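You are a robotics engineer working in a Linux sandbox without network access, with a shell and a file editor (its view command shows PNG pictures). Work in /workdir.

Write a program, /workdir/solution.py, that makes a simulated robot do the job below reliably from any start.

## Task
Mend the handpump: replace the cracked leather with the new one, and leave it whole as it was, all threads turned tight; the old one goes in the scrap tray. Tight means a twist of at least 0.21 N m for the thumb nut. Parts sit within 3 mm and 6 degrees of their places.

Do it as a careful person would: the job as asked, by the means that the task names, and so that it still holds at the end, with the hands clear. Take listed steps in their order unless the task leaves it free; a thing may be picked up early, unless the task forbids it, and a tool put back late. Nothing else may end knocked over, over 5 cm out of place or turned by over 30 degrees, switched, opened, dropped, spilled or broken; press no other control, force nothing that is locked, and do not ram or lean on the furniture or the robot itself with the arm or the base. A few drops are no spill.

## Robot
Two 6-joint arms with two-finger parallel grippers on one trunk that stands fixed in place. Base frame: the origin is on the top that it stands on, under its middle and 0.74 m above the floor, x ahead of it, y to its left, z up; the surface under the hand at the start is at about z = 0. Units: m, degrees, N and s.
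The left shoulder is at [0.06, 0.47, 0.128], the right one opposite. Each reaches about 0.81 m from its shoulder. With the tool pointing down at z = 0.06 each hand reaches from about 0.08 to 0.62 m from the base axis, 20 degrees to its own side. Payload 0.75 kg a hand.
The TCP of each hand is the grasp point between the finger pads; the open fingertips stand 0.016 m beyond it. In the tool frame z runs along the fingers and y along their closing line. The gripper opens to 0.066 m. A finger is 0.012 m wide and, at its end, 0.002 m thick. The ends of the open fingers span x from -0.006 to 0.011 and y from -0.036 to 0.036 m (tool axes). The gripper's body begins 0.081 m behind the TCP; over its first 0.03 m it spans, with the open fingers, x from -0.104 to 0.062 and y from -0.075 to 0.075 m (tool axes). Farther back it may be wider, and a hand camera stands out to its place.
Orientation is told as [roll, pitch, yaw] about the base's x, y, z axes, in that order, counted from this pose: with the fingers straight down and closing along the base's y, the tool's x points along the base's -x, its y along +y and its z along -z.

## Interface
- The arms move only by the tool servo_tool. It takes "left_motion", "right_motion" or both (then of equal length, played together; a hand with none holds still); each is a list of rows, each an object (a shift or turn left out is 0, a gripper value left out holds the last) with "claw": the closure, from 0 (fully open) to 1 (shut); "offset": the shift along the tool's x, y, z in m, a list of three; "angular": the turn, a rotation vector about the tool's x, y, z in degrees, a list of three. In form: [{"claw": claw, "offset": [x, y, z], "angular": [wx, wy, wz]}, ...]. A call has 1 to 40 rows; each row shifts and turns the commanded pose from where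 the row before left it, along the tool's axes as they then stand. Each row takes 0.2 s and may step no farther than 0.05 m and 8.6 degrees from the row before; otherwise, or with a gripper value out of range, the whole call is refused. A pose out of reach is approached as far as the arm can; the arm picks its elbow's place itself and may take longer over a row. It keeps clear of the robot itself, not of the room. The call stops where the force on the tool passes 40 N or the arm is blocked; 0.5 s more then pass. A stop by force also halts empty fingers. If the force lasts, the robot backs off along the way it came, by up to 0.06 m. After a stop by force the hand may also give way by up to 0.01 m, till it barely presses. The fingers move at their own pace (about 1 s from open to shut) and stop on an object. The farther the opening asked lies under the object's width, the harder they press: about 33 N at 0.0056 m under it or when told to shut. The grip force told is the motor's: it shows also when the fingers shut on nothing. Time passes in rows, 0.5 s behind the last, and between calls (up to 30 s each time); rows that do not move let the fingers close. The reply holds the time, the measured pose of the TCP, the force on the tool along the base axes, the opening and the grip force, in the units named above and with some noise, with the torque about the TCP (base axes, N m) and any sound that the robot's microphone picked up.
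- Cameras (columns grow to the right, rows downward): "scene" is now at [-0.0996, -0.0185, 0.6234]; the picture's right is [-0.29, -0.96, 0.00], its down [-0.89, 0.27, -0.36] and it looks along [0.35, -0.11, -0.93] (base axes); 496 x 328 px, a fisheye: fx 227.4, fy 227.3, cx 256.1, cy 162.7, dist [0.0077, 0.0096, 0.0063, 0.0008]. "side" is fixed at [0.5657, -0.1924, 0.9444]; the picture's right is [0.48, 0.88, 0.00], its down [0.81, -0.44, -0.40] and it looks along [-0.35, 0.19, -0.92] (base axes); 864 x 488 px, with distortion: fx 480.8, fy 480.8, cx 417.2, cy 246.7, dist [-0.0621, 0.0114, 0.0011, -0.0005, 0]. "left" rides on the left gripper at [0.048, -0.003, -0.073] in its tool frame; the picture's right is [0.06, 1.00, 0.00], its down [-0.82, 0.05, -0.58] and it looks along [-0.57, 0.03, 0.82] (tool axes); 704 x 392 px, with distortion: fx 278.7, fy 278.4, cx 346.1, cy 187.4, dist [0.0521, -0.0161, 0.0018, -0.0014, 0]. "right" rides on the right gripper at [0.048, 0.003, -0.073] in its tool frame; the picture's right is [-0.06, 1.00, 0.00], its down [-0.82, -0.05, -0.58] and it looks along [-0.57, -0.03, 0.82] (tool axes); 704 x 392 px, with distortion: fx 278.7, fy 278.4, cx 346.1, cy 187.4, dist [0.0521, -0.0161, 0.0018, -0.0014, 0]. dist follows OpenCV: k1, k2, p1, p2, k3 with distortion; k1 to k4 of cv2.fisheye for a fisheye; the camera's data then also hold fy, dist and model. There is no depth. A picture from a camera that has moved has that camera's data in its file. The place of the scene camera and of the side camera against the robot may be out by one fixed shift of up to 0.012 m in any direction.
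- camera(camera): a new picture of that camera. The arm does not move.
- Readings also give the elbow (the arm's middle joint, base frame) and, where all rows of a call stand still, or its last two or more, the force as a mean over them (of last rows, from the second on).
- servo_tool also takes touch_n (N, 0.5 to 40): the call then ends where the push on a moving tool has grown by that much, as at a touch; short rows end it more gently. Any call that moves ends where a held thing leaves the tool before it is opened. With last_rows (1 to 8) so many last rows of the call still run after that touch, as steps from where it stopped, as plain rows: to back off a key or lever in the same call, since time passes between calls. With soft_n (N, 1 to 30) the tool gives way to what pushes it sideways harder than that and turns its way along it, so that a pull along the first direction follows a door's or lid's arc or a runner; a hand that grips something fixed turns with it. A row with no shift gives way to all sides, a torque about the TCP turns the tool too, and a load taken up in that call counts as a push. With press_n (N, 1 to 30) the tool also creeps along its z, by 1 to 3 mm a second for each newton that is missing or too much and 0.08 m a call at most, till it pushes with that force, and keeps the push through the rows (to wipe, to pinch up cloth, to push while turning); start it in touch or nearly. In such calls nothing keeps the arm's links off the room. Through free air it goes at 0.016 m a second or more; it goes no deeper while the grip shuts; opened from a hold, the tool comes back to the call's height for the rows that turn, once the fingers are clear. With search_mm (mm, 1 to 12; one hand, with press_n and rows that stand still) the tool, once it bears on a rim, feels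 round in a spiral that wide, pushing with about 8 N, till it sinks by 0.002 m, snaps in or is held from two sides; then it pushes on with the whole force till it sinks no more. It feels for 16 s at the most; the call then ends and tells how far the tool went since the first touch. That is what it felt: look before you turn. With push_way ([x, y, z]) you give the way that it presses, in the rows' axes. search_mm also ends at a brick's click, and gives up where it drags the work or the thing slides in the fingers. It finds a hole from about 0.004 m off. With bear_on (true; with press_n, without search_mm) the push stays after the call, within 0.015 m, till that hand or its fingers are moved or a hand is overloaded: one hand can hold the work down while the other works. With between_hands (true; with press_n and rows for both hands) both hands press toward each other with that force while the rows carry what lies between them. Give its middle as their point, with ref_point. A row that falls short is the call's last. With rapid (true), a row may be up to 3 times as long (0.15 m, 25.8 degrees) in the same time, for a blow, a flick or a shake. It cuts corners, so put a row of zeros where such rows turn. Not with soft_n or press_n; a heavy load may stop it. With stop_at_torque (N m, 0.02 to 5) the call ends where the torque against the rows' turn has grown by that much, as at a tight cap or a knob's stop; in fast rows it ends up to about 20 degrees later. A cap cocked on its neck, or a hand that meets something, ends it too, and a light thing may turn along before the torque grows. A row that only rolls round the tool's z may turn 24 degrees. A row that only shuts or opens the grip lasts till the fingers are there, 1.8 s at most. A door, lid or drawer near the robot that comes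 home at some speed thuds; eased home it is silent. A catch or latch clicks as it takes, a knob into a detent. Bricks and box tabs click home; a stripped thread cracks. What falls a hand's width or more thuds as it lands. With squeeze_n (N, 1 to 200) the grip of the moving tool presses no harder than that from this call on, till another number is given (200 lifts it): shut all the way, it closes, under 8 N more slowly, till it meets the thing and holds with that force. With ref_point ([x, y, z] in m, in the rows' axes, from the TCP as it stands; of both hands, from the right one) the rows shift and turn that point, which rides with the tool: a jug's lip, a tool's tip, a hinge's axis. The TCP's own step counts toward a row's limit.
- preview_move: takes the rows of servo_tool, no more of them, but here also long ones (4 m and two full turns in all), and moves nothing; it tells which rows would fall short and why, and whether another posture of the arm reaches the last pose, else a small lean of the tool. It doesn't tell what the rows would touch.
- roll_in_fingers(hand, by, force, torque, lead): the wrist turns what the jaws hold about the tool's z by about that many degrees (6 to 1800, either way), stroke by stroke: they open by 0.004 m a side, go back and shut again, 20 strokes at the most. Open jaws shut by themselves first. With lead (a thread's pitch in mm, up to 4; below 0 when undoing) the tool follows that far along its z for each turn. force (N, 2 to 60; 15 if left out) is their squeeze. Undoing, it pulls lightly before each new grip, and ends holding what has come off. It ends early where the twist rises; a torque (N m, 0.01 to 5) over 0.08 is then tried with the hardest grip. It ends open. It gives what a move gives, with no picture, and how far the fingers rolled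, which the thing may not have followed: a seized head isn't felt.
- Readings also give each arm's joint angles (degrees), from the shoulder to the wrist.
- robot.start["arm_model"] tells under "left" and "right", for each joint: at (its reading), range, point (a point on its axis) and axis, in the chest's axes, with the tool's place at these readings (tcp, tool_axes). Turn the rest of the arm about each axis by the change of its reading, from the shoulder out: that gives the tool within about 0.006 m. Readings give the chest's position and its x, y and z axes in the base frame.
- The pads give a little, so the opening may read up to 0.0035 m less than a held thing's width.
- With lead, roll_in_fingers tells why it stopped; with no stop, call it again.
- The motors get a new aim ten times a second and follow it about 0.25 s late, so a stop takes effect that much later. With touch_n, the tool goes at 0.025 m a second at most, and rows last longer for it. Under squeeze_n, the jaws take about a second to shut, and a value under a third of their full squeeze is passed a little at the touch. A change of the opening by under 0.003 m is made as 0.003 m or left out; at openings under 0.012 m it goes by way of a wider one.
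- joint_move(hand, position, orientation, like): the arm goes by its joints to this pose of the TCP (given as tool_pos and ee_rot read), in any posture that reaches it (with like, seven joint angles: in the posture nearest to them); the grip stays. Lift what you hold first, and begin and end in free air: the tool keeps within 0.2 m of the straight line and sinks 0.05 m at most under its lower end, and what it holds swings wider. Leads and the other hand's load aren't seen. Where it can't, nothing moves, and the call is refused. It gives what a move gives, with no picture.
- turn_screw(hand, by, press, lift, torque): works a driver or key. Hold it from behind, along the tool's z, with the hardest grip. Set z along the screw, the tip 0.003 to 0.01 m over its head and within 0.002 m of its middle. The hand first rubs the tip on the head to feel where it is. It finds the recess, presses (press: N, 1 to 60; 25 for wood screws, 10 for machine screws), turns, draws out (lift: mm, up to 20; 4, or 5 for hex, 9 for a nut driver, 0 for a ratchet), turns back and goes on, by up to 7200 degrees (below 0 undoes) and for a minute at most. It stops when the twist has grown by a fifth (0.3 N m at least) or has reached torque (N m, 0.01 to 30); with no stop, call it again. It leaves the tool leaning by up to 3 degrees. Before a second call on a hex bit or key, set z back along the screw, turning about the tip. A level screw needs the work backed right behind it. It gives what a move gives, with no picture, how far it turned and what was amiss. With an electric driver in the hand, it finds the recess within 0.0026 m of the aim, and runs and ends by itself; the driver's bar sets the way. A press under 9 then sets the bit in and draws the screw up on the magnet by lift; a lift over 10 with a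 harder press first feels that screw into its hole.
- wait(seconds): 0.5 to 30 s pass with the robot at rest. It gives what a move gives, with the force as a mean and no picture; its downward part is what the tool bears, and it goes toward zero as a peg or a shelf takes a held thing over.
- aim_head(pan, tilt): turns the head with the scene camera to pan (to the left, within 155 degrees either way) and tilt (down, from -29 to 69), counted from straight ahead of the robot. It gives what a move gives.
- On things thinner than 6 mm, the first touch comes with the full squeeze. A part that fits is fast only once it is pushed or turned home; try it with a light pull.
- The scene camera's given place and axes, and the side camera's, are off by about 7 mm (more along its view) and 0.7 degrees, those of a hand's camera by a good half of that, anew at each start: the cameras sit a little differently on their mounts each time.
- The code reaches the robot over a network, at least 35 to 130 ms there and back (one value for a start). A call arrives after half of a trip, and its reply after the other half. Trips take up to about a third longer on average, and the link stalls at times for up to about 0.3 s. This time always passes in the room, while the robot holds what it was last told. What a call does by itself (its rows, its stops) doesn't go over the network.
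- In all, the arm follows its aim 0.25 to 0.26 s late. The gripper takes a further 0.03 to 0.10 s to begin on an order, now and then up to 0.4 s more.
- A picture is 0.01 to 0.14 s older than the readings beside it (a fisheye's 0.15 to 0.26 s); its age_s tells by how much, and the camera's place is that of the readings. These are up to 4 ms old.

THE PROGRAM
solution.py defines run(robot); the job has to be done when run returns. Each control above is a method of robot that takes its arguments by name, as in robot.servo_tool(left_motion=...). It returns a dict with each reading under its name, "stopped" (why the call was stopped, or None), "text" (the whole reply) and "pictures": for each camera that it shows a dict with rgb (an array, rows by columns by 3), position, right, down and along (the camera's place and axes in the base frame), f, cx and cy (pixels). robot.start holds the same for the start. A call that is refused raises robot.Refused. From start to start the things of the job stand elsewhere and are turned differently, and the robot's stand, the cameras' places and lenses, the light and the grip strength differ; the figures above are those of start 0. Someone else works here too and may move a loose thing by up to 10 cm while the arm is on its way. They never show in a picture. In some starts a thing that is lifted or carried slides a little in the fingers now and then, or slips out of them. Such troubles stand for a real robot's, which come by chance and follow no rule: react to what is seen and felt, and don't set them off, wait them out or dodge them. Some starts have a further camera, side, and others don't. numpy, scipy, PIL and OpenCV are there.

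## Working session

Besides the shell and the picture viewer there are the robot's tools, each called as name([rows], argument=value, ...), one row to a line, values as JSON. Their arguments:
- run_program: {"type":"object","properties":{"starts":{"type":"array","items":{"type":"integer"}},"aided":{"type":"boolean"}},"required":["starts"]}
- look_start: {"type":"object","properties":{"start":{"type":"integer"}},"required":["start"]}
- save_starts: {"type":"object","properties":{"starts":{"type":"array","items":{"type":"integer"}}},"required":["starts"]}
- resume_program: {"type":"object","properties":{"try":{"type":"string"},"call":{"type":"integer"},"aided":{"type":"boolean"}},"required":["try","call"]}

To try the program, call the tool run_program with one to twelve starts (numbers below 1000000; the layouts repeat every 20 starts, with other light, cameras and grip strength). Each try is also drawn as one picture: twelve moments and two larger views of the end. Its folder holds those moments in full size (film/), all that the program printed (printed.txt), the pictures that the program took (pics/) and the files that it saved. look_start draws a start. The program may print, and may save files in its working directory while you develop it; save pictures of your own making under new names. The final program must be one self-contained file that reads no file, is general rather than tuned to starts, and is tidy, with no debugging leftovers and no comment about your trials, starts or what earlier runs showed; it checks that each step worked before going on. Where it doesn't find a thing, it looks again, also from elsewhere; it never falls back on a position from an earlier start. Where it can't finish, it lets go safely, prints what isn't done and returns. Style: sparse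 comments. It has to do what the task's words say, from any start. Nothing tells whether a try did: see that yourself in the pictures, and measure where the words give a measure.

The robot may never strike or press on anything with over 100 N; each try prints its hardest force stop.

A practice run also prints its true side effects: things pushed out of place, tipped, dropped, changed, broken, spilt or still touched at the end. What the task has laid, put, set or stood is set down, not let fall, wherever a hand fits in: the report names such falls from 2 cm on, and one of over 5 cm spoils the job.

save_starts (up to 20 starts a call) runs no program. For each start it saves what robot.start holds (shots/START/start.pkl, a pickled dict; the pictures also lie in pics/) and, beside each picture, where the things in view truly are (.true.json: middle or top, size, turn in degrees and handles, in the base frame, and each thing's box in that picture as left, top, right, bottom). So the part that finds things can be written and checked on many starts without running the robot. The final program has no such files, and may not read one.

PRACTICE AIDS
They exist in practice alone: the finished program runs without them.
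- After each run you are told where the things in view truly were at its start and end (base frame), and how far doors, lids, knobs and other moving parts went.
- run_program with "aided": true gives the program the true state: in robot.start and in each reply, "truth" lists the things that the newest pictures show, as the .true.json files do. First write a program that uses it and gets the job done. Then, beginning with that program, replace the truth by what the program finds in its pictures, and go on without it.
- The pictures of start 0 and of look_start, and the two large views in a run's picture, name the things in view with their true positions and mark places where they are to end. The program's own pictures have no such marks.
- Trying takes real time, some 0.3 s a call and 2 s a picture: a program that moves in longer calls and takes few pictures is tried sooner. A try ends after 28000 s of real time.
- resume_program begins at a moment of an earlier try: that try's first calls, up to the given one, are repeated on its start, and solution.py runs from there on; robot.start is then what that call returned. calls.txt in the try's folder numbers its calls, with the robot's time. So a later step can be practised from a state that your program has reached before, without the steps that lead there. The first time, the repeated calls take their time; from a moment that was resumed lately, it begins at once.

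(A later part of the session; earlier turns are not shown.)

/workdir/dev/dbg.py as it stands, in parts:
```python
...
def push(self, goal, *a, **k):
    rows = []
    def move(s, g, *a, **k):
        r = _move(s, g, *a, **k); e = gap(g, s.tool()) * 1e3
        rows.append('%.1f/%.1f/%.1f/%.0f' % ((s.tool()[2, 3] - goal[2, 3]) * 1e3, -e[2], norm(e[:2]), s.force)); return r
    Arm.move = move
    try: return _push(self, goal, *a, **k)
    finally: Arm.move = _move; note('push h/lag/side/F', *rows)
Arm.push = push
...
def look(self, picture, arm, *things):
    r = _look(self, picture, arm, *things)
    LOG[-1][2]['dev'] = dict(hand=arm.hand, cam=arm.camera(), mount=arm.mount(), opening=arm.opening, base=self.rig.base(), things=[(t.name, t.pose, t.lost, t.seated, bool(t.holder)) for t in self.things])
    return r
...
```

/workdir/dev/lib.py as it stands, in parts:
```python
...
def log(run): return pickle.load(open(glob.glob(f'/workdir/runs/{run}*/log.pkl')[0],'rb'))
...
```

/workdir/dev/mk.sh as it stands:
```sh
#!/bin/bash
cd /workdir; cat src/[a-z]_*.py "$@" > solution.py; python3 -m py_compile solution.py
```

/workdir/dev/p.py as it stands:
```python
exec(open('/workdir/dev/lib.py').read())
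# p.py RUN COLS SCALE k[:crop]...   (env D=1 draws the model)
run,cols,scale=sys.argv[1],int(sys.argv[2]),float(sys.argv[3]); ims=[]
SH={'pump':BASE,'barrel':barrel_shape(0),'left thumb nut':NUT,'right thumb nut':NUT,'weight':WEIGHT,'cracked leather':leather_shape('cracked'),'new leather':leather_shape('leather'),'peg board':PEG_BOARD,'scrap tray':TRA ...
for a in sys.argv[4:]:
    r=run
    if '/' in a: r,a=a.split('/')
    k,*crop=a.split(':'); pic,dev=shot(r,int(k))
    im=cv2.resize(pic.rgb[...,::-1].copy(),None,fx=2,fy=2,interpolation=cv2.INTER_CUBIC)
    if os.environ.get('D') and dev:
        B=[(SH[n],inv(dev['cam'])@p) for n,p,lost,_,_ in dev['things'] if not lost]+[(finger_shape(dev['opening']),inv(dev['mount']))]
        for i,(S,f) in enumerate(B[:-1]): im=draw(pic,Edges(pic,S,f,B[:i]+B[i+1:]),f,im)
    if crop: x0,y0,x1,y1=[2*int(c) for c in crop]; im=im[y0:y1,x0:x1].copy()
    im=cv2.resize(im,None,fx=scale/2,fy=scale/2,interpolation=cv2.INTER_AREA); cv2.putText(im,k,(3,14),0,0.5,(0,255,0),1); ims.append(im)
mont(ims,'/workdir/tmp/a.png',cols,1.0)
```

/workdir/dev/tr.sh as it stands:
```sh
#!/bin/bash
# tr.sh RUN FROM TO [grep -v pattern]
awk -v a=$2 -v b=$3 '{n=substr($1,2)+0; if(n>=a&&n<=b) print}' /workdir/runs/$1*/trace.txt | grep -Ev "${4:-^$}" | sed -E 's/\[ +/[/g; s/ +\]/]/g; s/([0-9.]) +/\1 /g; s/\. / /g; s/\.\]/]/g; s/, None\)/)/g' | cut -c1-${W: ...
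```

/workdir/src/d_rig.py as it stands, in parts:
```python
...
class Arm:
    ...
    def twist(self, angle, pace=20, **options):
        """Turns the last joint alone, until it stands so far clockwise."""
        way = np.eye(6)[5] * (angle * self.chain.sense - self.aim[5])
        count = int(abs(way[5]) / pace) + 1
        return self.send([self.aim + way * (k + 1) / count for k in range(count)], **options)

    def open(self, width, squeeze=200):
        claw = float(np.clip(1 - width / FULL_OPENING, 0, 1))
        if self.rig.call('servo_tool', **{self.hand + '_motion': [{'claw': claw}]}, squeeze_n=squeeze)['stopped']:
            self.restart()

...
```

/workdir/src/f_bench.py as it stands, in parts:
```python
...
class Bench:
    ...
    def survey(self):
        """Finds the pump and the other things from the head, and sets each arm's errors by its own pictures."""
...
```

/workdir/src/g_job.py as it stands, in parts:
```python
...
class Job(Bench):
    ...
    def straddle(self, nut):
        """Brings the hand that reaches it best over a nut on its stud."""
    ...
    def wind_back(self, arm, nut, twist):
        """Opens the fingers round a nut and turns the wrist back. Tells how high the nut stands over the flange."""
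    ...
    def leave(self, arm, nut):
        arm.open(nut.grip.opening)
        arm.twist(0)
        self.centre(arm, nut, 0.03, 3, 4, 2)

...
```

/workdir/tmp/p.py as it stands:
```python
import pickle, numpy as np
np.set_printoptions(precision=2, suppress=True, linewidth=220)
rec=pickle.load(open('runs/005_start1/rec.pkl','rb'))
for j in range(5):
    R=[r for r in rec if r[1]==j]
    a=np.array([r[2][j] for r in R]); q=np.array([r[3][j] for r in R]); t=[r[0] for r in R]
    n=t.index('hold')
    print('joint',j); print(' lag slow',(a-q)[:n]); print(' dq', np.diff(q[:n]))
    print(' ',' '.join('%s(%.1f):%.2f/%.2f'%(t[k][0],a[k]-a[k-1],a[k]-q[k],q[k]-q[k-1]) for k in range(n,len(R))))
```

```bash
cd /workdir && T=runs/012_start1/trace.txt; grep -E "^#[0-9]+ +(put|take|push|dip|TROUBLE|fasten|!!)" $T | awk '{n=substr($1,2)+0; if(n>250) print}' | sed -E 's/\[ +/[/g; s/ +/ /g; s/h\/lag\/side\/F//' | cut -c1-260 | head -70
```

```text
#260 push  -27.8/2.2/0.1/-4 -24.8/-2.0/0.4/-5 -17.8/0.0/0.5/-6 -13.8/-1.0/1.0/-0 -9.4/-1.6/0.7/-4 -3.4/-0.6/1.0/-5 2.5/0.3/0.9/-6
#261 put left right thumb nut aside 0.0 t=443
#276 push  19.3/1.4/2.2/-1 18.0/2.2/2.2/-1 12.5/-1.4/1.2/-0 10.0/-0.5/0.5/3 8.8/0.8/1.0/0 6.4/0.4/1.3/5 6.5/2.5/1.8/6 6.2/4.3/1.9/14
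#281 take left barrel [2. 0. 147.] t=473
#306 push  -49.4/-0.4/0.8/-6 -45.6/-1.6/0.6/-5 -40.2/-1.2/1.1/-5 -34.5/-0.5/0.8/-6 -29.6/-0.6/0.6/-6 -24.5/-0.5/0.2/-5 -20.1/-1.1/0.2/-5 -14.5/-0.5/0.4/-6 -10.0/-1.0/0.5/-6 -4.9/-0.9/0.6/-7 -1.3/-2.3/0.2/-6 4.4/-1.6/0.2/-7
#307 put left barrel aside 0.0 t=510
#320 push  18.4/-0.6/0.4/2 17.2/0.8/0.1/1 14.5/0.0/0.5/2 14.2/1.8/0.9/-1 11.9/1.5/1.0/-1 8.6/0.2/0.7/9 8.1/1.7/1.0/16
#325 take left weight [-1.5 -2.6 27.5] t=550
#348 push  -32.3/-2.3/0.2/-5 -27.4/-2.4/0.2/-5 -21.7/-1.7/0.1/-4 -16.5/-1.5/0.1/-5 -12.3/-2.3/0.7/-6 -6.9/-1.9/0.2/-6 -1.3/-1.3/0.7/-6 3.4/-1.6/1.0/-4
#349 put left weight aside 0.0 t=588
#364 push  18.3/0.5/2.1/2 15.6/-0.1/1.2/1 13.2/-0.5/0.9/1 11.5/0.4/0.3/3 9.2/0.1/0.9/2 7.6/0.5/0.9/2 7.2/2.1/0.6/5 6.9/3.8/1.3/13
#369 take right cracked leather [0.7 1.2 15.9] t=618
#396 push  -29.2/0.8/0.5/-2 -23.0/1.2/0.3/-2 -14.8/3.2/0.5/-2 -8.6/1.2/0.3/-2 -1.4/2.2/0.4/-1 10.4/6.8/0.1/-3
#397 put right cracked leather scrap tray 0.0 t=674
#413 push  19.0/0.9/1.9/1 16.1/-0.0/0.6/4 13.9/-0.2/1.2/2 12.4/0.5/0.6/2 10.1/0.2/0.7/3 7.4/-0.5/1.3/2 6.6/1.2/0.9/16
#422 take left new leather [3.4 3.4 15.1] t=724
#448 push  -28.6/1.4/0.5/-2 -21.8/1.8/1.0/-4 -16.1/0.7/0.9/-1 -6.9/4.2/1.5/-1 -2.8/-0.9/0.4/-3 1.6/-1.5/0.3/-3
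#449 put left new leather [0. 0. 42.] 0.022 t=780
#474 dip 10 [0.5 0.5 3.9 -0. -0.9 -0.1] F[-0.2, 1.3, 2.1] T[-0.04, 0.02, 0.0] w41.8 g19
#484 push  20.8/0.7/0.6/1 18.7/0.5/0.3/2 15.7/-0.4/0.1/2 15.1/1.4/0.2/2 12.9/1.2/0.1/3 11.2/1.4/0.1/4 9.2/1.5/0.2/4 6.3/0.5/0.2/3 4.0/0.2/0.3/8 3.9/2.1/0.3/12
#489 take left weight [3. -0. 27.5] t=840
#508 push  -30.9/-0.9/1.1/-5 -26.9/-1.9/1.3/-5 -20.1/-0.1/1.0/-5 -16.3/-1.3/0.6/-5 -11.0/-1.0/1.1/-5 -7.3/-2.3/0.6/-5 -0.8/-0.8/1.9/-5 4.5/-0.5/1.6/-5
#509 put left weight [0. 0. 47.] 0.016999999999999998 t=876
#526 dip 6 [-0.4 -0.5 3.4 0.1 -0.4 -0.2] F[-1.9, 3.7, -0.7] T[-0.24, -0.13, 0.02] w16.7 g33
#533 push  14.9/-0.6/0.3/3 12.5/-0.4/0.2/1 11.1/0.6/0.5/2 9.3/0.8/0.2/2 6.8/0.2/0.2/2 4.7/0.2/0.3/3 3.9/1.4/0.4/11
#538 take left barrel [2. -0. 147.] t=918
#560 push  -30.5/-0.5/0.6/-6 -25.4/-0.4/0.9/-6 -21.0/-1.0/0.8/-5 -16.0/-1.0/0.8/-5 -11.1/-1.1/0.4/-5 -6.5/-1.5/0.7/-5 -1.6/-1.6/1.0/-6 2.6/-2.4/0.6/-5
#561 put left barrel [0. 0. 30.] 0.0262 t=950
#583 dip 7 [0.8 0.1 3.7 -0.2 -0.8 0.1] F[-2.0, 4.6, -4.2] T[-0.08, -0.07, 0.02] w17.0 g33
#596 push  24.8/0.4/0.3/1 21.9/-0.6/0.3/2 20.7/0.8/0.3/2 18.7/0.9/0.4/2 17.3/1.5/0.3/2 15.8/2.0/0.2/1 14.0/2.2/1.0/2 13.0/3.2/1.0/3 7.5/-0.3/0.5/1 5.7/0.1/0.4/2 4.9/1.3/0.3/3 4.8/3.2/0.7/9 4.5/5.0/1.0/11
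#601 take left left thumb nut [0. 0. 21.] t=1024
#623 push  -30.6/-0.6/1.6/-6 -24.1/0.9/2.0/-6 -18.0/1.1/1.1/-6 -12.9/0.1/1.0/-6 -7.6/0.4/1.0/-6 -1.8/0.8/0.9/-6 4.3/1.1/0.9/-6
#624 put left left thumb nut [0. 64. 150.] 0.009000000000000015 t=1059
#647 dip 8 [0.3 -0.8 5.7 -1.2 -0.9 0. ] F[-1.8, 4.2, -1.3] T[-0.16, -0.13, 0.0] w29.1 g33
#651 push  4.3/-0.9/0.4/3 3.2/0.9/0.5/1 2.1/1.8/0.5/4 1.9/3.6/0.6/13
#656 fasten left thumb nut t=1100
#672 push  0.8/0.8/0.2/2 0.7/1.7/0.3/12
#681 push  1.0/1.0/0.0/7
#792 take left right thumb nut [0. -0. 21.] t=1302
#799 TROUBLE the right thumb nut is not seen where it should be
#799 TROUBLE the right thumb nut is not seen where it should be
#804 take left right thumb nut [0. 0. 21.] t=1341
#829 !! servo_tool stopped in row 8 (left hand): the held thing left the tool; the commanded pose is now the measured one
#829 push  -32.5/-2.5/0.9/-3 -31.0/-6.0/1.9/-3 -26.6/-6.6/2.0/-3 -21.0/-6.0/1.9/-4 -18.9/-8.9/2.6/-5 -13.3/-8.3/1.8/-4 -8.2/-8.2/2.9/-5 -2.4/-7.4/2.6/-5
#829 TROUBLE the right thumb nut slipped out of the fingers
#829 TROUBLE the right thumb nut slipped out of the fingers
#832 take left right thumb nut [0. 0. 21.] t=1398
#852 push  -31.9/-1.9/0.7/-4 -27.8/-2.8/1.0/-5 -22.4/-2.4/2.0/-1 -16.9/-1.9/0.5/-4 -13.8/-3.8/1.6/-5 -8.2/-3.2/0.7/-5 -0.7/-0.7/1.1/-4 1.8/-3.2/1.7/-4
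#853 put left right thumb nut [0. -64. 150.] 0.009000000000000015 t=1430
#877 dip 8 [0.7 0.1 5.9 -1.3 -0.3 0.1] F[-4.9, 7.8, -2.7] T[-0.22, -0.1, 0.0] w28.8 g34
#880 push  2.8/-2.3/0.8/2 2.8/2.0/0.8/1 2.6/3.8/0.7/10
#885 fasten right thumb nut t=1476
#902 push  0.8/0.8/0.1/5 0.9/1.9/0.1/1 0.8/2.8/0.2/6 0.8/3.8/0.3/15
#911 push  1.0/1.0/0.0/9
#956 !! servo_tool stops so far: 1, the hardest at 40 N | stopped in row 6 (left hand): the force on the tool passed its limit at 40 N (the readings are from after the stop); the commanded pose is now the measured one
#957 !! servo_tool stops so far: 1, the hardest at 40 N
#958 !! servo_tool stops so far: 2, the hardest at 54 N | stopped in row 6 (left hand): the force on the tool passed its limit at 54 N (the readings are from after the stop); the commanded pose is now the measured one
#959 !! servo_tool stops so far: 2, the hardest at 54 N
#960 !! servo_tool stops so far: 2, the hardest at 54 N
#961 !! servo_tool stops so far: 2, the hardest at 54 N
#962 !! servo_tool stops so far: 2, the hardest at 54 N
#964 !! servo_tool stops so far: 2, the hardest at 54 N
#965 !! servo_tool stops so far: 2, the hardest at 54 N
#966 !! servo_tool stops so far: 2, the hardest at 54 N
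#967 !! servo_tool stops so far: 2, the hardest at 54 N
#968 !! servo_tool stops so far: 2, the hardest at 54 N
#969 !! servo_tool stops so far: 2, the hardest at 54 N
#970 !! servo_tool stops so far: 2, the hardest at 54 N
#971 !! servo_tool stops so far: 2, the hardest at 54 N
#972 !! servo_tool stops so far: 2, the hardest at 54 N
```

```bash
cd /workdir && cat > dev/tw.py <<'EOF'
import pickle,sys,glob,numpy as np
L=pickle.load(open(glob.glob(f'/workdir/runs/{sys.argv[1]}*/log.pkl')[0],'rb')); a,b=int(sys.argv[2]),int(sys.argv[3]); o=[]
for k in range(a,b+1):
    n,kw,r=L[k-1]
    if n=='camera': o.append('\n#%d CAM %s'%(k,[(t['centre'][2],t.get('yaw'),t.get('tilt'),t.get('now')) for t in r.get('truth',[]) if 'nut' in t['name']])); continue
    if n!='servo_tool': continue
    h='left' if 'left_motion' in kw else 'right'; m=kw[h+'_motion']; t=sum(x.get('angular',[0,0,0])[2] for x in m)
    if abs(t)>.5: o.append('%+.0f:%.1f/%.2f/%.0f%s'%(t,r[h+'_joint angles'][6],r[h+'_ft_torque'][2],r[h+'_wrist_force'][2],'!' if r['stopped'] else ''))
print(' '.join(o))
EOF
python3 dev/tw.py 012_start1 660 792; echo; python3 dev/tw.py 012_start1 890 1000; W=150 dev/tr.sh 012_start1 660 1000 'settle|twist|open|!!|learn|drive|push|dip' | grep fit | awk '!s[$1]++' | sed -E 's/\[\(.*//'
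```

```text
-68:164.8/-0.01/0 
#665 CAM [(0.158, 41.0, 0, None), (0.008, -7.0, 0, None)] +29:135.8/0.01/8 +300:-163.5/0.02/3 -330:165.0/-0.01/1 +1:165.1/0.00/-4 
#678 CAM [(0.156, 68.0, 0, None), (0.008, -7.0, 0, None)] +29:136.2/0.07/8 +300:-163.8/0.03/-1 -330:164.8/0.00/-1 
#686 CAM [(0.155, 99.0, 0, None), (0.008, -7.0, 0, None)] +30:136.3/0.07/2 +300:-163.7/0.06/-0 -330:165.0/-0.01/-2 
#692 CAM [(0.154, 129.0, 0, None), (0.008, -7.0, 0, None)] +29:135.8/0.06/0 +300:-163.6/0.07/0 -330:164.8/-0.02/1 
#699 CAM [(0.153, 160.0, 0, None), (0.008, -7.0, 0, None)] +1:165.0/0.03/-1 +29:136.1/0.05/-1 +300:-163.7/0.02/-4 -330:165.0/-0.01/1 
#708 CAM [(0.152, -171.0, 0, None), (0.008, -7.0, 0, None)] +29:135.8/0.03/-0 +300:-163.7/0.07/-4 -330:164.6/0.00/0 +1:164.4/0.05/-2 
#718 CAM [(0.151, -139.0, 0, None), (0.008, -7.0, 0, None)] +4:160.7/0.04/-0 +8:152.6/0.02/-0 +8:145.2/0.06/7 +8:136.9/0.03/-0 +8:128.5/0.03/-0 +8:120.7/0.06/7 +8:112.8/0.09/6 +8:104.6/0.08/-1 +8:96.8/0.06/5 +8:88.7/0.06/0 +8:80.8/0.07/-0 +8:72.4/0.02/5 +8:65.0/0.09/4 +8:57.0/0.03/3 +8:48.6/0.06/1 +8:40.9/0.01/3 +8:32.7/0.03/1 +8:24.5/0.04/4 +8:16.9/0.03/0 +8:8.7/0.07/3 +8:0.6/0.04/3 +8:-8.0/0.04/1 +8:-15.4/0.06/-0 +8:-23.6/0.04/1 +8:-31.5/0.10/0 +8:-39.6/0.10/1 +8:-47.2/0.09/2 +8:-55.2/0.04/-0 +8:-63.9/0.04/0 +8:-71.4/0.05/0 +8:-79.4/0.08/-1 +8:-87.4/0.10/1 +8:-95.5/0.07/-2 +8:-103.5/0.06/-0 +8:-111.3/0.10/0 +8:-119.4/0.12/1 +8:-126.8/0.22/1 +1:-128.0/0.13/0 +1:-129.3/0.11/-0 +1:-130.5/0.16/2 +1:-131.4/0.08/-0 +1:-132.2/0.14/0 +1:-133.3/0.10/0 +1:-134.2/0.09/-0 +1:-135.4/0.10/0 +1:-136.3/0.08/-0 +1:-137.6/0.13/-0 +1:-138.5/0.09/-0 +1:-139.2/0.13/2 +1:-140.8/0.11/2 +1:-141.5/0.09/2 +1:-142.5/0.13/-0 +1:-143.4/0.10/0 +1:-144.6/0.08/0 +1:-145.4/0.12/-1 +1:-146.3/0.10/-0 +1:-147.2/0.08/0 +1:-148.2/0.08/-1 +1:-149.0/0.11/-0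 +1:-150.5/0.09/-0 +1:-151.2/0.07/-0 +1:-152.4/0.17/-1 +1:-153.2/0.09/-0 +1:-154.2/0.10/-0 +1:-155.2/0.08/-0 +1:-156.2/0.08/-0 -157:-0.8/0.00/2 +1:-1.3/-0.01/-5

-294:164.2/0.00/-4 +1:164.6/-0.01/4 
#894 CAM [(0.15, -103.0, 0, None), (0.158, 156.0, 0, None)] +29:135.5/0.03/8 +300:-164.0/0.00/2 -330:164.3/0.02/2 +1:164.5/0.00/-5 
#908 CAM [(0.15, -103.0, 0, None), (0.156, -172.0, 0, None)] +30:135.5/0.03/7 +300:-164.4/-0.01/0 -330:164.2/0.04/2 
#916 CAM [(0.15, -103.0, 0, None), (0.155, -141.0, 0, None)] +30:135.4/0.02/1 +300:-164.4/0.01/1 -330:164.3/-0.01/-1 +1:164.4/-0.04/0 
#924 CAM [(0.15, -103.0, 0, None), (0.154, -110.0, 0, None)] +29:135.2/0.04/0 +300:-164.3/0.02/3 -330:164.0/0.03/1 +1:164.2/-0.02/-2 
#932 CAM [(0.15, -103.0, 0, None), (0.153, -79.0, 0, None)] +29:135.3/0.06/-6 +300:-164.2/0.04/-4 -330:164.2/-0.01/-0 
#940 CAM [(0.15, -103.0, 0, None), (0.152, -47.0, 0, None)] +29:135.2/0.05/4 +300:-162.8/0.46/0 -330:164.3/-0.02/0 +1:164.4/0.00/0 
#949 CAM [(0.15, -102.0, 0, None), (0.151, 6.0, 0, None)] +30:137.0/0.45/-0 +300:59.1/0.02/7! -106:155.2/0.01/-0! -2:154.9/-0.02/2 
#963 CAM [(0.15, -102.0, 0, None), (0.151, -15.0, 0, None)] -5:158.8/-0.16/-2 +1:159.0/0.10/0 +1:158.3/0.23/2 +1:157.4/0.21/2 +1:156.4/0.24/2 +1:155.4/0.24/2 +1:154.5/0.20/-0 +1:153.5/0.19/0 +1:152.5/0.23/0 +1:151.4/0.25/1 +1:150.5/0.24/1 +1:149.4/0.25/-0 +1:148.6/0.27/0 +1:147.6/0.27/-1 +1:146.7/0.30/0 +1:145.7/0.25/0 +1:144.8/0.29/0 +1:143.7/0.34/-1 +1:142.7/0.34/0 +1:141.8/0.28/0 +1:140.7/0.34/-0 +1:139.8/0.31/-0 +1:138.8/0.33/-0 +1:137.9/0.33/-0 +1:137.0/0.30/1 +1:135.9/0.37/1 +1:134.9/0.29/-0 +1:134.0/0.32/3 +1:132.9/0.34/-0 +1:131.9/0.35/1 +131:0.0/0.04/-1 -47:9.8/-0.01/3 -18:13.2/-0.03/5
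#665 fit left thumb nut s0.76 n81 u1.0 d [-0.4 -0.4 1.3 0 -0.1 0] at [-0.2 63.8 149.6] tilt 0.1 
#678 fit left thumb nut s0.77 n82 u0.5 d [-0 -0.1 -0.9 0 -0 0] at [-0.2 63.6 148.6] tilt 0.1 
#686 fit left thumb nut s0.79 n84 u0.6 d [0.1 -0 -1.1 -0 0.1 0] at [-0.1 63.6 147.5] tilt 0.1 
#692 fit left thumb nut s0.76 n81 u0.6 d [-0.1 -0.1 -1.1 0 -0 0] at [-0.2 63.5 146.5] tilt 0.1 
#699 fit left thumb nut s0.71 n76 u0.6 d [0 0 -1.1 -0 0 -0] at [-0.2 63.6 145.3] tilt 0.1 
#708 fit left thumb nut s0.77 n83 u0.6 d [0 -0.1 -1.1 0 -0 0] at [-0.1 63.5 144.2] tilt 0.1 
#718 fit left thumb nut s0.74 n79 u0.6 d [-0 0.1 -1.2 -0 -0 -0] at [-0.2 63.6 143] tilt 0.2 
#798 fit right thumb nut s0.00 n0 u0.0 d [0 0 0 0 0 0] at [-131.4 -141.2 -1] tilt 0.0 
#799 fit right thumb nut s0.00 n0 u0.0 d [0 0 0 0 0 0] at [-131.4 -141.2 -1] tilt 0.0 
#804 fit right thumb nut s0.00 n0 u0.0 d [0 0 0 0 0 0] at [-131.4 -141.2 -1] tilt 0.0 
#812 fit right thumb nut s0.92 n73 u0.2 d [0.3 0.3 -0.3 0 0 -0] at [-156.9 -95.8 -0.6] tilt 0.1 
#815 fit right thumb nut s0.83 n76 u0.1 d [0.4 -0 -0 0 -0 0] at [-156.5 -95.8 -0.6] tilt 0.1 
#818 fit right thumb nut s0.67 n70 u0.1 d [-0.1 0 0.1 0 -0 0] at [-156.6 -95.8 -0.5] tilt 0.1 
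#832 fit right thumb nut s0.03 n1 u0.0 d [0 0.1 0 -0 0 0] at [-156.3 -93.9 36.6] tilt 1.1 
#835 fit right thumb nut s0.90 n72 u0.4 d [1.1 -0.2 -0.4 0.1 0 -0] at [-156.8 -97.3 -0.8] tilt 0.1 
#838 fit right thumb nut s0.84 n81 u0.1 d [0.2 0.1 0.2 -0 -0 -0.1] at [-156.7 -97.2 -0.6] tilt 0.1 
#840 fit right thumb nut s0.69 n73 u0.3 d [-0.4 -0 0.4 0 -0.1 0] at [-157 -97.3 -0.2] tilt 0.0 
#853 fit right thumb nut s0.54 n58 u0.5 d [-0.2 0.3 0.1 0.3 -0 0.1] at [-157 -95.4 36.6] tilt 0.5 
#857 fit right thumb nut s0.65 n69 u0.4 d [0 0.1 -0.2 -0.4 -0.6 0.1] at [-1.4 -62.2 183.9] tilt 1.0 
#861 fit right thumb nut s0.65 n70 u0.1 d [-0.1 -0 0.1 -0 -0.1 0] at [0.1 -62.9 184.7] tilt 0.3 
#867 fit right thumb nut s0.66 n70 u0.1 d [0.1 -0 -0.1 -0 0.1 -0] at [-0.3 -62.9 164.6] tilt 0.5 
#869 fit right thumb nut s0.67 n72 u0.0 d [-0 -0 0 -0 -0 -0] at [-0.5 -63 160.8] tilt 0.6 
#884 fit right thumb nut s0.58 n55 u0.2 d [0.1 -0.1 -0.3 0 0 -0] at [0.1 -64.1 149.8] tilt 0.0 
#888 fit right thumb nut s0.70 n55 u0.2 d [0.1 -0.1 0.2 -0 -0 0] at [0.1 -64 149.8] tilt 0.5 
#894 fit right thumb nut s0.55 n60 u0.3 d [0.1 0 0.4 0 0 -0] at [0.2 -63.9 150.1] tilt 0.6 
#908 fit right thumb nut s0.57 n61 u0.4 d [-0 -0.1 -0.8 -0 0 0] at [0.1 -64 149.4] tilt 0.7 
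#916 fit right thumb nut s0.55 n58 u0.5 d [0.1 -0.1 -0.9 0.1 -0 0] at [0.2 -64.1 148.3] tilt 0.5 
#924 fit right thumb nut s0.55 n58 u0.6 d [0.1 -0.2 -1 -0 0 -0] at [0.3 -64.2 147.2] tilt 0.6 
#932 fit right thumb nut s0.54 n57 u0.5 d [-0.1 -0.2 -0.9 0.1 -0 0] at [0.2 -64.4 146.3] tilt 0.6 
#940 fit right thumb nut s0.57 n61 u0.6 d [0 0 -1.1 -0 -0 0] at [0.2 -64.4 145.1] tilt 0.5 
#949 fit right thumb nut s0.52 n55 u0.5 d [-0.1 -0.1 -1 -0.1 -0 -0] at [0.1 -64.4 143.9] tilt 0.4 
#963 fit right thumb nut s0.63 n68 u0.3 d [0.1 -0.2 -0.2 -0 0 -0] at [0.2 -64.6 143.7] tilt 0.4 
```

```bash
cd /workdir && python3 - <<'EOF'
import pickle
L=pickle.load(open('/workdir/runs/012_start1/log.pkl','rb'))
for k in (28,30,569,575,600,660,718,798,857,888,949,963):
    for j in range(k,k+12):
        if L[j-1][0]=='camera': print(j,[{a:b for a,b in t.items() if a in('centre','tilt','yaw','now')} for t in L[j-1][2]['truth'] if 'barrel' in t['name'] or 'plunger' in t['name']]); break
print(L[962][2]['truth'])
for k in range(940,962):
    n,kw,r=L[k-1]; print(k,n,len(kw.get('left_motion',[])),r.get('left_tool_pos'),r.get('left_wrist_force'),r.get('left_ft_torque'),r.get('left_grip_width'),r.get('left_grasp_force'))
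EOF
D=1 python3 dev/p.py 012_start1 3 1.3 718:150:60:530:330 888:150:60:530:330 949:150:60:530:330
```

```text
29 [{'centre': [0.254, 0.1, 0.09], 'yaw': -90.0, 'tilt': 0}, {'centre': [0.275, 0.1, 0.117], 'now': -0.0}]
33 [{'centre': [0.254, 0.1, 0.09], 'yaw': -90.0, 'tilt': 0}, {'centre': [0.275, 0.1, 0.117], 'now': -0.0}]
570 [{'centre': [0.254, 0.099, 0.122], 'yaw': -90.0, 'tilt': 0}, {'centre': [0.275, 0.099, 0.15], 'now': 0.0013}]
576 [{'centre': [0.252, 0.1, 0.119], 'yaw': -90.0, 'tilt': 1}, {'centre': [0.274, 0.1, 0.147], 'now': 0.0014}]
600 [{'centre': [0.253, 0.099, 0.09], 'yaw': -90.0, 'tilt': 0}, {'centre': [0.275, 0.099, 0.119], 'now': 0.0018}]
665 [{'centre': [0.253, 0.099, 0.09], 'yaw': -90.0, 'tilt': 0}, {'centre': [0.275, 0.099, 0.119], 'now': 0.0018}]
718 [{'centre': [0.253, 0.099, 0.09], 'yaw': -90.0, 'tilt': 0}, {'centre': [0.275, 0.099, 0.119], 'now': 0.0018}]
798 [{'centre': [0.253, 0.1, 0.09], 'yaw': -90.0, 'tilt': 1}, {'centre': [0.274, 0.101, 0.119], 'now': 0.0016}]
857 [{'centre': [0.253, 0.1, 0.09], 'yaw': -90.0, 'tilt': 1}, {'centre': [0.274, 0.101, 0.119], 'now': 0.0016}]
888 [{'centre': [0.253, 0.1, 0.09], 'yaw': -90.0, 'tilt': 1}, {'centre': [0.274, 0.101, 0.119], 'now': 0.0016}]
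949 [{'centre': [0.253, 0.1, 0.09], 'yaw': -90.0, 'tilt': 1}, {'centre': [0.274, 0.1, 0.119], 'now': 0.0016}]
963 [{'centre': [0.253, 0.1, 0.09], 'yaw': -90.0, 'tilt': 0}, {'centre': [0.274, 0.1, 0.119], 'now': 0.0016}]
[{'name': 'new leather', 'centre': [0.275, 0.101, 0.045], 'size': [0.044, 0.044, 0.005], 'yaw': 15.0, 'tilt': 0, 'foot_top_z': [0.042, 0.047]}, {'name': 'pump barrel', 'centre': [0.253, 0.1, 0.09], 'size': [0.158, 0.105, 0.12], 'yaw': -90.0, 'tilt': 0, 'foot_top_z': [0.03, 0.151]}, {'name': 'thumb nut', 'centre': [0.275, 0.164, 0.15], 'size': [0.03, 0.03, 0.016], 'yaw': -102.0, 'tilt': 0, 'foot_top_z': [0.142, 0.158]}, {'name': 'thumb nut', 'centre': [0.275, 0.036, 0.151], 'size': [0.03, 0.03, 0.016], 'yaw': -15.0, 'tilt': 0, 'foot_top_z': [0.143, 0.159]}, {'name': 'lift pump scrap', 'top': [0.144, -0.209, 0.004], 'size': [0.104, 0.084], 'yaw': -68.0}, {'name': 'pump plunger', 'centre': [0.274, 0.1, 0.119], 'handles': [[0.274, 0.1, 0.172]], 'moves': 'slides', 'axis': [0.0, 0.01, 1.0], 'now': 0.0016, 'shut_open': [0.0, 0.04]}, {'name': 'peg board', 'centre': [0.278, -0.088, 0.012], 'size': [0.06, 0.056, 0.024], 'yaw': -93.0, 'tilt': 0, 'foot_top_z': [0.0, 0.024]}, {'name': 'scrap tray', 'centre': [0.144, -0.209, 0.013], 'size': [0.11, 0.09, 0.026], 'yaw': -68.0, 'tilt': 0, 'foot_top_z': [0.0, 0.026]}, {'name': 'handpump leaflet', 'centre': [0.452, -0.259, 0.133], 'size': [0.42, 0.193, 0.265], 'yaw': -97.0, 'tilt': 0, 'foot_top_z': [0.0, 0.265]}]
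940 camera 0 None None None None None
941 servo_tool 2 [0.272, 0.0289, 0.1632] [-1.9, 3.7, 0.1] [-0.03, 0.02, -0.03] 0.0459 0.0
942 servo_tool 1 [0.2723, 0.029, 0.1631] [-1.3, 3.1, 3.4] [-0.03, 0.07, 0.01] 0.0288 32.4
943 servo_tool 3 [0.2721, 0.029, 0.163] [-1.4, 2.8, 3.6] [-0.09, 0.11, 0.05] 0.0288 33.6
944 servo_tool 16 [0.2732, 0.0286, 0.1622] [0.8, -2.8, 0.2] [0.22, 0.0, 0.46] 0.0288 32.9
945 servo_tool 1 [0.2731, 0.0285, 0.1621] [-0.7, 2.9, 0.1] [-0.09, -0.04, 0.03] 0.0456 0.0
946 servo_tool 17 [0.2727, 0.0289, 0.1619] [-1.9, 3.0, 0.0] [-0.13, -0.08, -0.02] 0.0456 0.0
947 servo_tool 2 [0.2723, 0.0298, 0.166] [2.7, -5.7, 0.1] [0.03, -0.03, 0.0] 0.0456 0.1
948 servo_tool 2 [0.2723, 0.0301, 0.1649] [0.7, -2.0, 0.3] [-0.01, 0.0, -0.02] 0.0456 0.0
949 camera 0 None None None None None
950 servo_tool 2 [0.2713, 0.029, 0.1639] [-3.7, 7.9, -2.4] [-0.04, 0.05, 0.07] 0.0456 0.0
951 servo_tool 2 [0.2713, 0.0301, 0.1638] [-2.2, 5.0, -3.8] [-0.26, -0.07, 0.02] 0.0456 0.0
952 servo_tool 2 [0.2717, 0.0301, 0.1636] [-3.5, 7.4, -1.9] [-0.13, -0.04, -0.03] 0.0456 0.0
953 servo_tool 2 [0.2718, 0.0297, 0.1637] [-0.9, 2.2, -1.7] [0.02, -0.01, 0.03] 0.0456 0.1
954 servo_tool 1 [0.2718, 0.0296, 0.1638] [-1.8, 2.3, 0.7] [-0.04, -0.07, 0.03] 0.0288 32.8
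955 servo_tool 3 [0.2717, 0.0293, 0.1639] [-0.1, -2.8, -0.4] [0.15, 0.06, 0.45] 0.0282 33.4
956 servo_tool 16 [0.2534, 0.0342, 0.1649] [-5.2, 3.4, 6.9] [0.18, 0.05, 0.02] 0.0 17.6
957 servo_tool 1 [0.2565, 0.031, 0.1649] [-0.2, 0.2, 1.2] [0.15, 0.11, 0.03] 0.0462 0.0
958 servo_tool 6 [0.2506, 0.0108, 0.1659] [1.3, -0.4, -0.2] [-0.17, -0.11, 0.01] 0.0465 0.4
959 servo_tool 4 [0.2717, 0.0286, 0.1727] [4.1, -10.3, 1.7] [-0.22, -0.06, -0.02] 0.0493 0.1
960 servo_tool 2 [0.2724, 0.0304, 0.17] [-3.6, 6.9, -1.1] [-0.06, 0.01, 0.0] 0.0493 0.1
961 servo_tool 2 [0.2723, 0.03, 0.165] [-2.7, 5.5, -1.7] [-0.1, -0.05, -0.02] 0.0493 0.1
```

View /workdir/tmp/a.png

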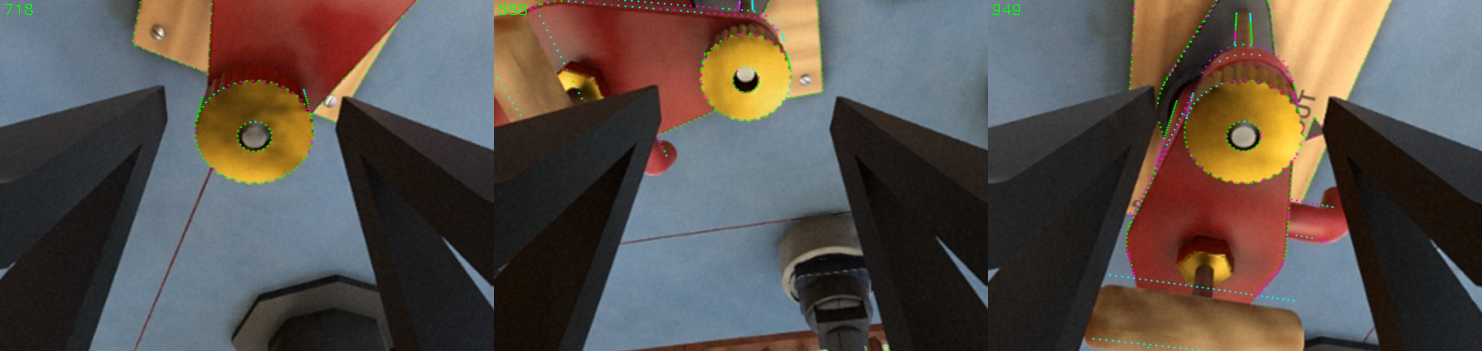

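```bash
cd /workdir && cat > dev/e10.py <<'EOF'

def run(robot):
    job = Job(robot); job.survey()
    nut = job.nuts[0]; arm = job.straddle(nut)
    def tq(): return arm.rig.reply[arm.hand + '_ft_torque'][2]
    def sweep(a, b, step, lim=9):
        for x in np.arange(a + step, b + step / 2, step):
            arm.twist(x, 5, rest=3)
            if abs(tq()) > lim: break
        job.look(arm, nut); return x
    job.wind_back(arm, nut, 60); arm.open(0)
    sweep(60, 50, -1); sweep(50, 20, -3); sweep(20, -100, -15)
    sweep(-100, 20, 15); x = sweep(20, 50, 3); sweep(50, 60, 1); x = sweep(60, 80, 1, .4)
    x = sweep(x, 140, 3, .42)
    arm.twist(x - 2, 5, rest=3); job.look(arm, nut)
    sweep(x - 2, x - 20, -1); sweep(x - 20, -150, -15)
    job.leave(arm, nut)
    left = nut; nut = job.nuts[1]; arm = job.straddle(nut)
    job.wind_back(arm, nut, 160); arm.open(0); sweep(160, 150, -1); sweep(150, -150, -30); job.leave(arm, nut)
    nut = left; arm = job.straddle(nut); job.wind_back(arm, nut, -160); arm.open(0)
    x = sweep(-160, 160, 5, .4)
    job.leave(arm, nut)
EOF
dev/mk.sh dev/e10.py dev/dbg.py
```

```text
(no output)
```

run_program(starts=[1], aided=true)

```text
start 1: the program ran to its end; ended at 437 s after 281 calls; force stops 0; side effects: none; picture: runs/013_start1/film.png
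truly, at the start (base frame, m): new leather middle [0.278, -0.088, 0.023], turned -93.0 degrees; pump barrel middle [0.254, 0.1, 0.09], turned -90.0 degrees; thumb nut middle [0.275, 0.164, 0.15], turned -90.0 degrees; thumb nut middle [0.275, 0.036, 0.15], turned -90.0 degrees; lift pump scrap top [0.145, -0.215, 0.004], turned -68.0 degrees; pump plunger middle [0.275, 0.1, 0.117], slid to -0.0 (shut 0.0, open 0.04); peg board middle [0.278, -0.088, 0.012], turned -93.0 degrees; handpump leaflet middle [0.452, -0.259, 0.133], turned -97.0 degrees; scrap tray middle [0.145, -0.215, 0.013], turned -68.0 degrees
truly, at the end (base frame, m): new leather middle [0.278, -0.088, 0.023], turned -93.0 degrees; pump barrel middle [0.254, 0.1, 0.09], turned -89.0 degrees; thumb nut middle [0.275, 0.164, 0.15], turned 175.0 degrees; thumb nut middle [0.275, 0.036, 0.151], turned -140.0 degrees; lift pump scrap top [0.145, -0.215, 0.004], turned -68.0 degrees; pump plunger middle [0.275, 0.101, 0.117], slid to -0.0 (shut 0.0, open 0.04); peg board middle [0.278, -0.088, 0.012], turned -93.0 degrees; handpump leaflet middle [0.452, -0.259, 0.133], turned -97.0 degrees; scrap tray middle [0.145, -0.215, 0.013], turned -68.0 degrees
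truly, parts that move: pump plunger slides from 0 (shut) to 40 (open) mm: -0 at the start, -0 to -0 on the way, -0 at the end
calls 281 pictures 29 cpu 18
```

```bash
cd /workdir && python3 dev/tw.py 013_start1 28 281 | sed -E 's/, 0, None//g; s/\/-?[0-9]+( |$)/ /g; s/[+-][0-9]+://g'
```

```text
-59.5/0.03 
#31 CAM [(0.15, -90.0), (0.15, -90.0)] -59.6/-0.10 -59.0/-0.17 -57.7/-0.14 -56.6/-0.13 -55.7/-0.13 -54.6/-0.06 -53.6/-0.10 -52.6/-0.07 -51.4/-0.05 -50.5/-0.09 
#46 CAM [(0.15, -81.0), (0.15, -90.0)] -47.8/-0.05 -44.6/-0.08 -41.1/-0.04 -38.3/-0.06 -35.4/-0.09 -32.4/-0.05 -29.5/-0.03 -26.3/-0.06 -23.1/-0.03 -20.3/-0.05 
#57 CAM [(0.15, -52.0), (0.15, -90.0)] -5.2/-0.04 9.9/-0.05 24.8/0.00 39.8/-0.02 54.8/-0.06 69.9/-0.03 84.8/-0.04 99.7/-0.05 
#66 CAM [(0.151, 68.0), (0.15, -90.0)] 85.1/0.09 70.2/0.04 55.0/0.04 40.0/0.05 25.1/0.02 9.9/0.02 -4.9/0.04 -19.9/0.04 
#75 CAM [(0.15, -52.0), (0.15, -90.0)] -22.8/0.07 -25.9/0.07 -28.9/0.03 -31.7/0.08 -34.7/0.02 -37.7/0.06 -40.7/0.01 -43.5/0.06 -47.0/0.04 -49.8/0.07 
#86 CAM [(0.15, -82.0), (0.15, -90.0)] -50.6/0.07 -51.7/0.08 -52.8/0.16 -53.8/0.15 -54.7/0.16 -55.5/0.12 -56.2/0.20 -57.2/0.17 -58.5/0.21 -59.1/0.21 
#97 CAM [(0.15, -91.0), (0.15, -90.0)] -60.2/0.19 -61.3/0.23 -62.1/0.24 -63.1/0.26 -63.8/0.27 -64.8/0.27 -66.2/0.30 -66.6/0.34 -67.8/0.35 -68.9/0.36 -69.4/0.39 -70.4/0.31 -71.2/0.39 -72.5/0.40 -73.3/0.41 
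#113 CAM [(0.15, -104.0), (0.15, -90.0)] -76.8/0.35 -80.0/0.33 -83.1/0.23 -86.7/0.05 -89.3/0.15 -92.0/0.22 -94.6/0.34 -97.0/0.43 
#122 CAM [(0.15, -105.0), (0.15, -90.0)] -97.2/0.00 
#124 CAM [(0.15, -105.0), (0.15, -90.0)] -96.7/-0.18 -96.0/-0.21 -95.1/-0.26 -94.1/-0.27 -93.4/-0.27 -92.3/-0.33 -91.6/-0.34 -90.3/-0.36 -89.5/-0.28 -88.1/-0.27 -87.3/-0.30 -86.2/-0.26 -85.2/-0.26 -84.2/-0.24 -83.1/-0.25 -81.9/-0.21 -80.8/-0.18 -79.5/-0.20 
#143 CAM [(0.15, -93.0), (0.15, -90.0)] -64.5/-0.02 -49.4/-0.04 -34.1/-0.07 -19.0/-0.01 -4.2/-0.02 10.8/-0.03 25.7/-0.07 40.8/-0.06 55.8/-0.03 70.8/-0.04 85.7/-0.05 100.9/-0.04 115.9/-0.04 130.8/-0.02 145.9/-0.03 
#159 CAM [(0.151, 133.0), (0.15, -90.0)] 0.8/0.02 0.7/-0.01 0.6/0.01 0.5/0.03 
#168 CAM [(0.151, 133.0), (0.15, -90.0)] -159.5/-0.01 
#174 CAM [(0.151, 133.0), (0.15, -90.0)] -159.6/-0.08 -158.6/-0.06 -157.6/-0.04 -156.5/-0.04 -155.4/-0.07 -154.3/-0.06 -153.2/-0.06 -152.7/-0.02 -151.4/-0.05 -150.3/-0.03 
#187 CAM [(0.151, 133.0), (0.15, -81.0)] -120.4/-0.01 -90.2/-0.01 -60.4/-0.06 -30.4/-0.02 -0.3/-0.07 29.9/-0.05 60.0/-0.03 89.9/-0.02 119.9/-0.05 150.1/-0.06 
#198 CAM [(0.151, 133.0), (0.151, -140.0)] 0.8/0.00 0.7/0.00 1.0/0.01 
#205 CAM [(0.151, 133.0), (0.151, -140.0)] 159.7/-0.01 159.8/0.03 
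#211 CAM [(0.151, 133.0), (0.151, -140.0)] 159.8/0.00 155.7/0.08 150.7/0.04 145.9/0.05 140.7/0.06 135.8/0.08 130.6/0.04 125.8/0.05 120.7/0.04 115.8/0.05 110.8/0.04 105.8/0.06 100.7/0.06 95.6/0.04 90.5/0.03 85.1/0.06 80.8/0.03 75.4/0.05 70.6/0.05 65.5/0.03 60.8/0.03 55.6/0.06 50.6/0.06 45.6/0.08 40.3/0.02 35.3/0.02 30.9/0.05 25.7/0.07 20.5/0.02 15.7/0.04 10.9/0.05 5.7/0.06 0.6/0.04 -3.9/0.08 -9.3/0.04 -14.3/0.03 -19.2/0.02 -24.1/0.03 -29.2/0.01 -34.2/0.05 -39.2/0.08 -44.1/0.05 -49.1/0.06 -54.0/0.06 -59.1/0.06 -64.4/0.07 -69.4/0.05 -74.2/0.00 -79.0/0.02 -84.3/0.02 -89.3/0.07 -94.4/0.03 -99.2/0.06 -104.1/0.07 -109.2/0.04 -114.2/0.07 -119.2/0.05 -124.3/0.08 -129.4/0.06 -134.4/0.06 -139.1/0.08 -144.1/0.12 -149.1/0.12 -154.2/0.19 -158.8/0.17 
#278 CAM [(0.15, 176.0), (0.151, -140.0)] 0.0/-0.01 
```

```bash
cd /workdir && cat > dev/nh.py <<'EOF'
import re,sys,glob
for run in sys.argv[1:]:
    out=''; last=None
    for l in open(glob.glob(f'/workdir/runs/{run}*/trace.txt')[0]):
        m=re.search(r'(undo|fasten|run_down|tighten) (\w+)',l)
        if m: out+='\n%s %s %s:'%(run,*m.groups()); on=True
        if re.search(r' (take|carry) ',l): on=False
        m=re.search(r'^#(\d+) +fit \w+ thumb nut s([\d.]+).* at \[(.*?)\]',l)
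        if m and out and on and m[1]!=last: out+=' %.1f'%(float(m[3].split()[2])-142); last=m[1]
    print(out)
EOF
python3 dev/nh.py 012_start1 012_start0 010; T=runs/012_start0/trace.txt; grep -E "^#[0-9]+ +(put|take|plan|dip|TROUBLE|fasten|seek|!!)" $T | awk '{n=substr($1,2)+0; if(n>250) print}' | grep -v "stops so far: [0-9], the hardest at [0-9]* N$" | uniq | sed -E 's/\[ +/[/g; s/ +/ /g; s/h\/lag\/side\/F//' | cut -c1-150 | head -70
```

```text
012_start1 undo left: 0.0 -0.1 0.8 2.1 3.1 4.3 5.6 6.6 7.3 7.3
012_start1 undo right: -0.5 0.0 0.8 2.0 3.3 4.5 5.6 6.8 7.6 7.5
012_start1 fasten left: 6.2 7.6 6.6 5.5 4.5 3.3 2.2 1.0
012_start1 fasten right: 7.8 8.1 7.4 6.3 5.2 4.3 3.1 1.9 1.7

012_start0 undo left: 0.2 0.0 0.9 2.0 3.4 4.4 5.4 6.5 7.2 7.6
012_start0 undo right: 0.1 0.1 1.7 2.7 3.8 5.2 6.2 7.2 8.2 7.3
012_start0 fasten left: 8.8 8.4 7.3 6.2 4.9 4.0 2.8 1.7
012_start0 fasten right: 8.9 8.3 7.2 6.4 5.0 3.8

010 undo left: 0.0 0.0 1.0 2.0 3.2 4.2 5.6 6.5 7.5 7.6
010 undo right: 0.0 0.0 0.9 1.9 3.1 4.4 5.5 6.8 7.5 7.7
#277 !! servo_tool stopped in row 14 (right hand): the held thing left the tool; the commanded pose is now the measured one
#301 plan right lean 10
#301 take right right thumb nut [-1.1 -2. 20.8] t=496
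#321 put right right thumb nut aside 0.0 t=522
#344 plan left lean 10
#344 take left barrel [2. 1.3 146.9] t=556
#368 put left barrel aside 0.0 t=599
#388 plan left lean 0
#388 take left weight [-1.5 -2.6 27.5] t=648
#410 put left weight aside 0.0 t=690
#430 plan right lean 10
#430 take right cracked leather [0.7 1.2 15.9] t=726
#452 put right cracked leather scrap tray 0.0 t=777
#458 TROUBLE the scrap tray is not seen where it should be
#458 TROUBLE the scrap tray is not seen where it should be
#458 seek scrap tray t=796
#460 put right cracked leather scrap tray 0.0 t=804
#464 TROUBLE the scrap tray is not seen where it should be
#464 TROUBLE the scrap tray is not seen where it should be
#464 seek scrap tray t=817
#466 put right cracked leather aside t=824
#480 plan right lean 0
#480 take right cracked leather [3.7 -0. 15.5] t=848
#498 put right cracked leather scrap tray 0.0 t=876
#516 seek scrap tray t=906
#518 seek cracked leather t=910
#520 plan right lean 10
#520 take right new leather [1. 1. 15.9] t=913
#542 put right new leather [0. 0. 42.] 0.022 t=948
#542 TROUBLE the right hand cannot bring the new leather there
#542 TROUBLE the right hand cannot bring the new leather there
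#542 put right new leather [0. 0. 42.] 0.022 t=948
#542 TROUBLE the right hand cannot bring the new leather there
#542 TROUBLE the right hand cannot bring the new leather there
#542 put right new leather aside t=948
#558 plan right lean 10
#558 take right new leather [1.4 0. 15.9] t=973
#577 put right new leather [0. 0. 42.] 0.022 t=1000
#606 dip 8 [1. -0.2 3.4 0.4 -0.1 -0.1] F[-6.6, -9.6, -1.5] T[0.15, -0.1, -0.01] w43.0 g19
#623 plan left lean 0
#623 take left weight [2.9 -0.8 27.5] t=1070
#652 put left weight [0. 0. 47.] 0.016999999999999998 t=1136
#673 dip 5 [-0.1 1. 5.3 -0.3 0. -0.1] F[-4.8, 6.9, -1.4] T[-0.07, -0.06, 0.02] w16.8 g33
#685 plan left lean 10
#685 take left barrel [-3.2 -0. 146.5] t=1185
#708 put left barrel [0. 0. 30.] 0.0262 t=1223
#729 dip 9 [0.3 -0.9 4.9 -1. -0.6 -0. ] F[-8.8, 11.9, -10.1] T[-0.21, -0.05, -0.02] w17.0 g33
#754 plan left lean 0
#754 take left left thumb nut [0. 0. 21.] t=1326
#776 put left left thumb nut [0. 64. 150.] 0.009000000000000015 t=1366
#799 dip 11 [0. 0.3 3.4 -0.5 0.3 -0.3] F[1.5, -0.9, 1.9] T[0.13, 0.09, 0.01] w28.3 g32
#808 fasten left thumb nut t=1410
#931 plan right lean 10
#931 take right right thumb nut [-2.3 -0. 20.8] t=1591
#951 put right right thumb nut [0. -64. 150.] 0.009000000000000015 t=1630
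#980 dip 8 [-2.2 -0.3 -0.4 -0.8 0.2 -0.1] F[2.0, 4.0, 10.1] T[-0.16, 0.22, -0.02] w28.3 g33
#983 TROUBLE the right thumb nut does not go down into its place
#983 TROUBLE the right thumb nut does not go down into its place
#983 put right right thumb nut [0. -64. 150.] 0.009000000000000015 t=1673
#1009 dip 13 [0.3 0.6 -0.3 0.6 -0.4 -0. ] F[-0.5, -1.2, 12.0] T[-0.16, 0.11, -0.04] w28.3 g33
#1021 fasten right thumb nut t=1719
#1039 !! servo_tool stops so far: 1, the hardest at 40 N | stopped in row 17 (right hand): the force on the tool passed its limit at 40 N (the reading
#1092 !! servo_tool stops so far: 2, the hardest at 40 N | stopped in row 2 (right hand): the force on the tool passed its limit at 40 N (the readings
#1092 TROUBLE the right arm was stopped (stopped in row 2 (right hand): the force on the tool passed its limit at 40 N (the readings are from after th
```

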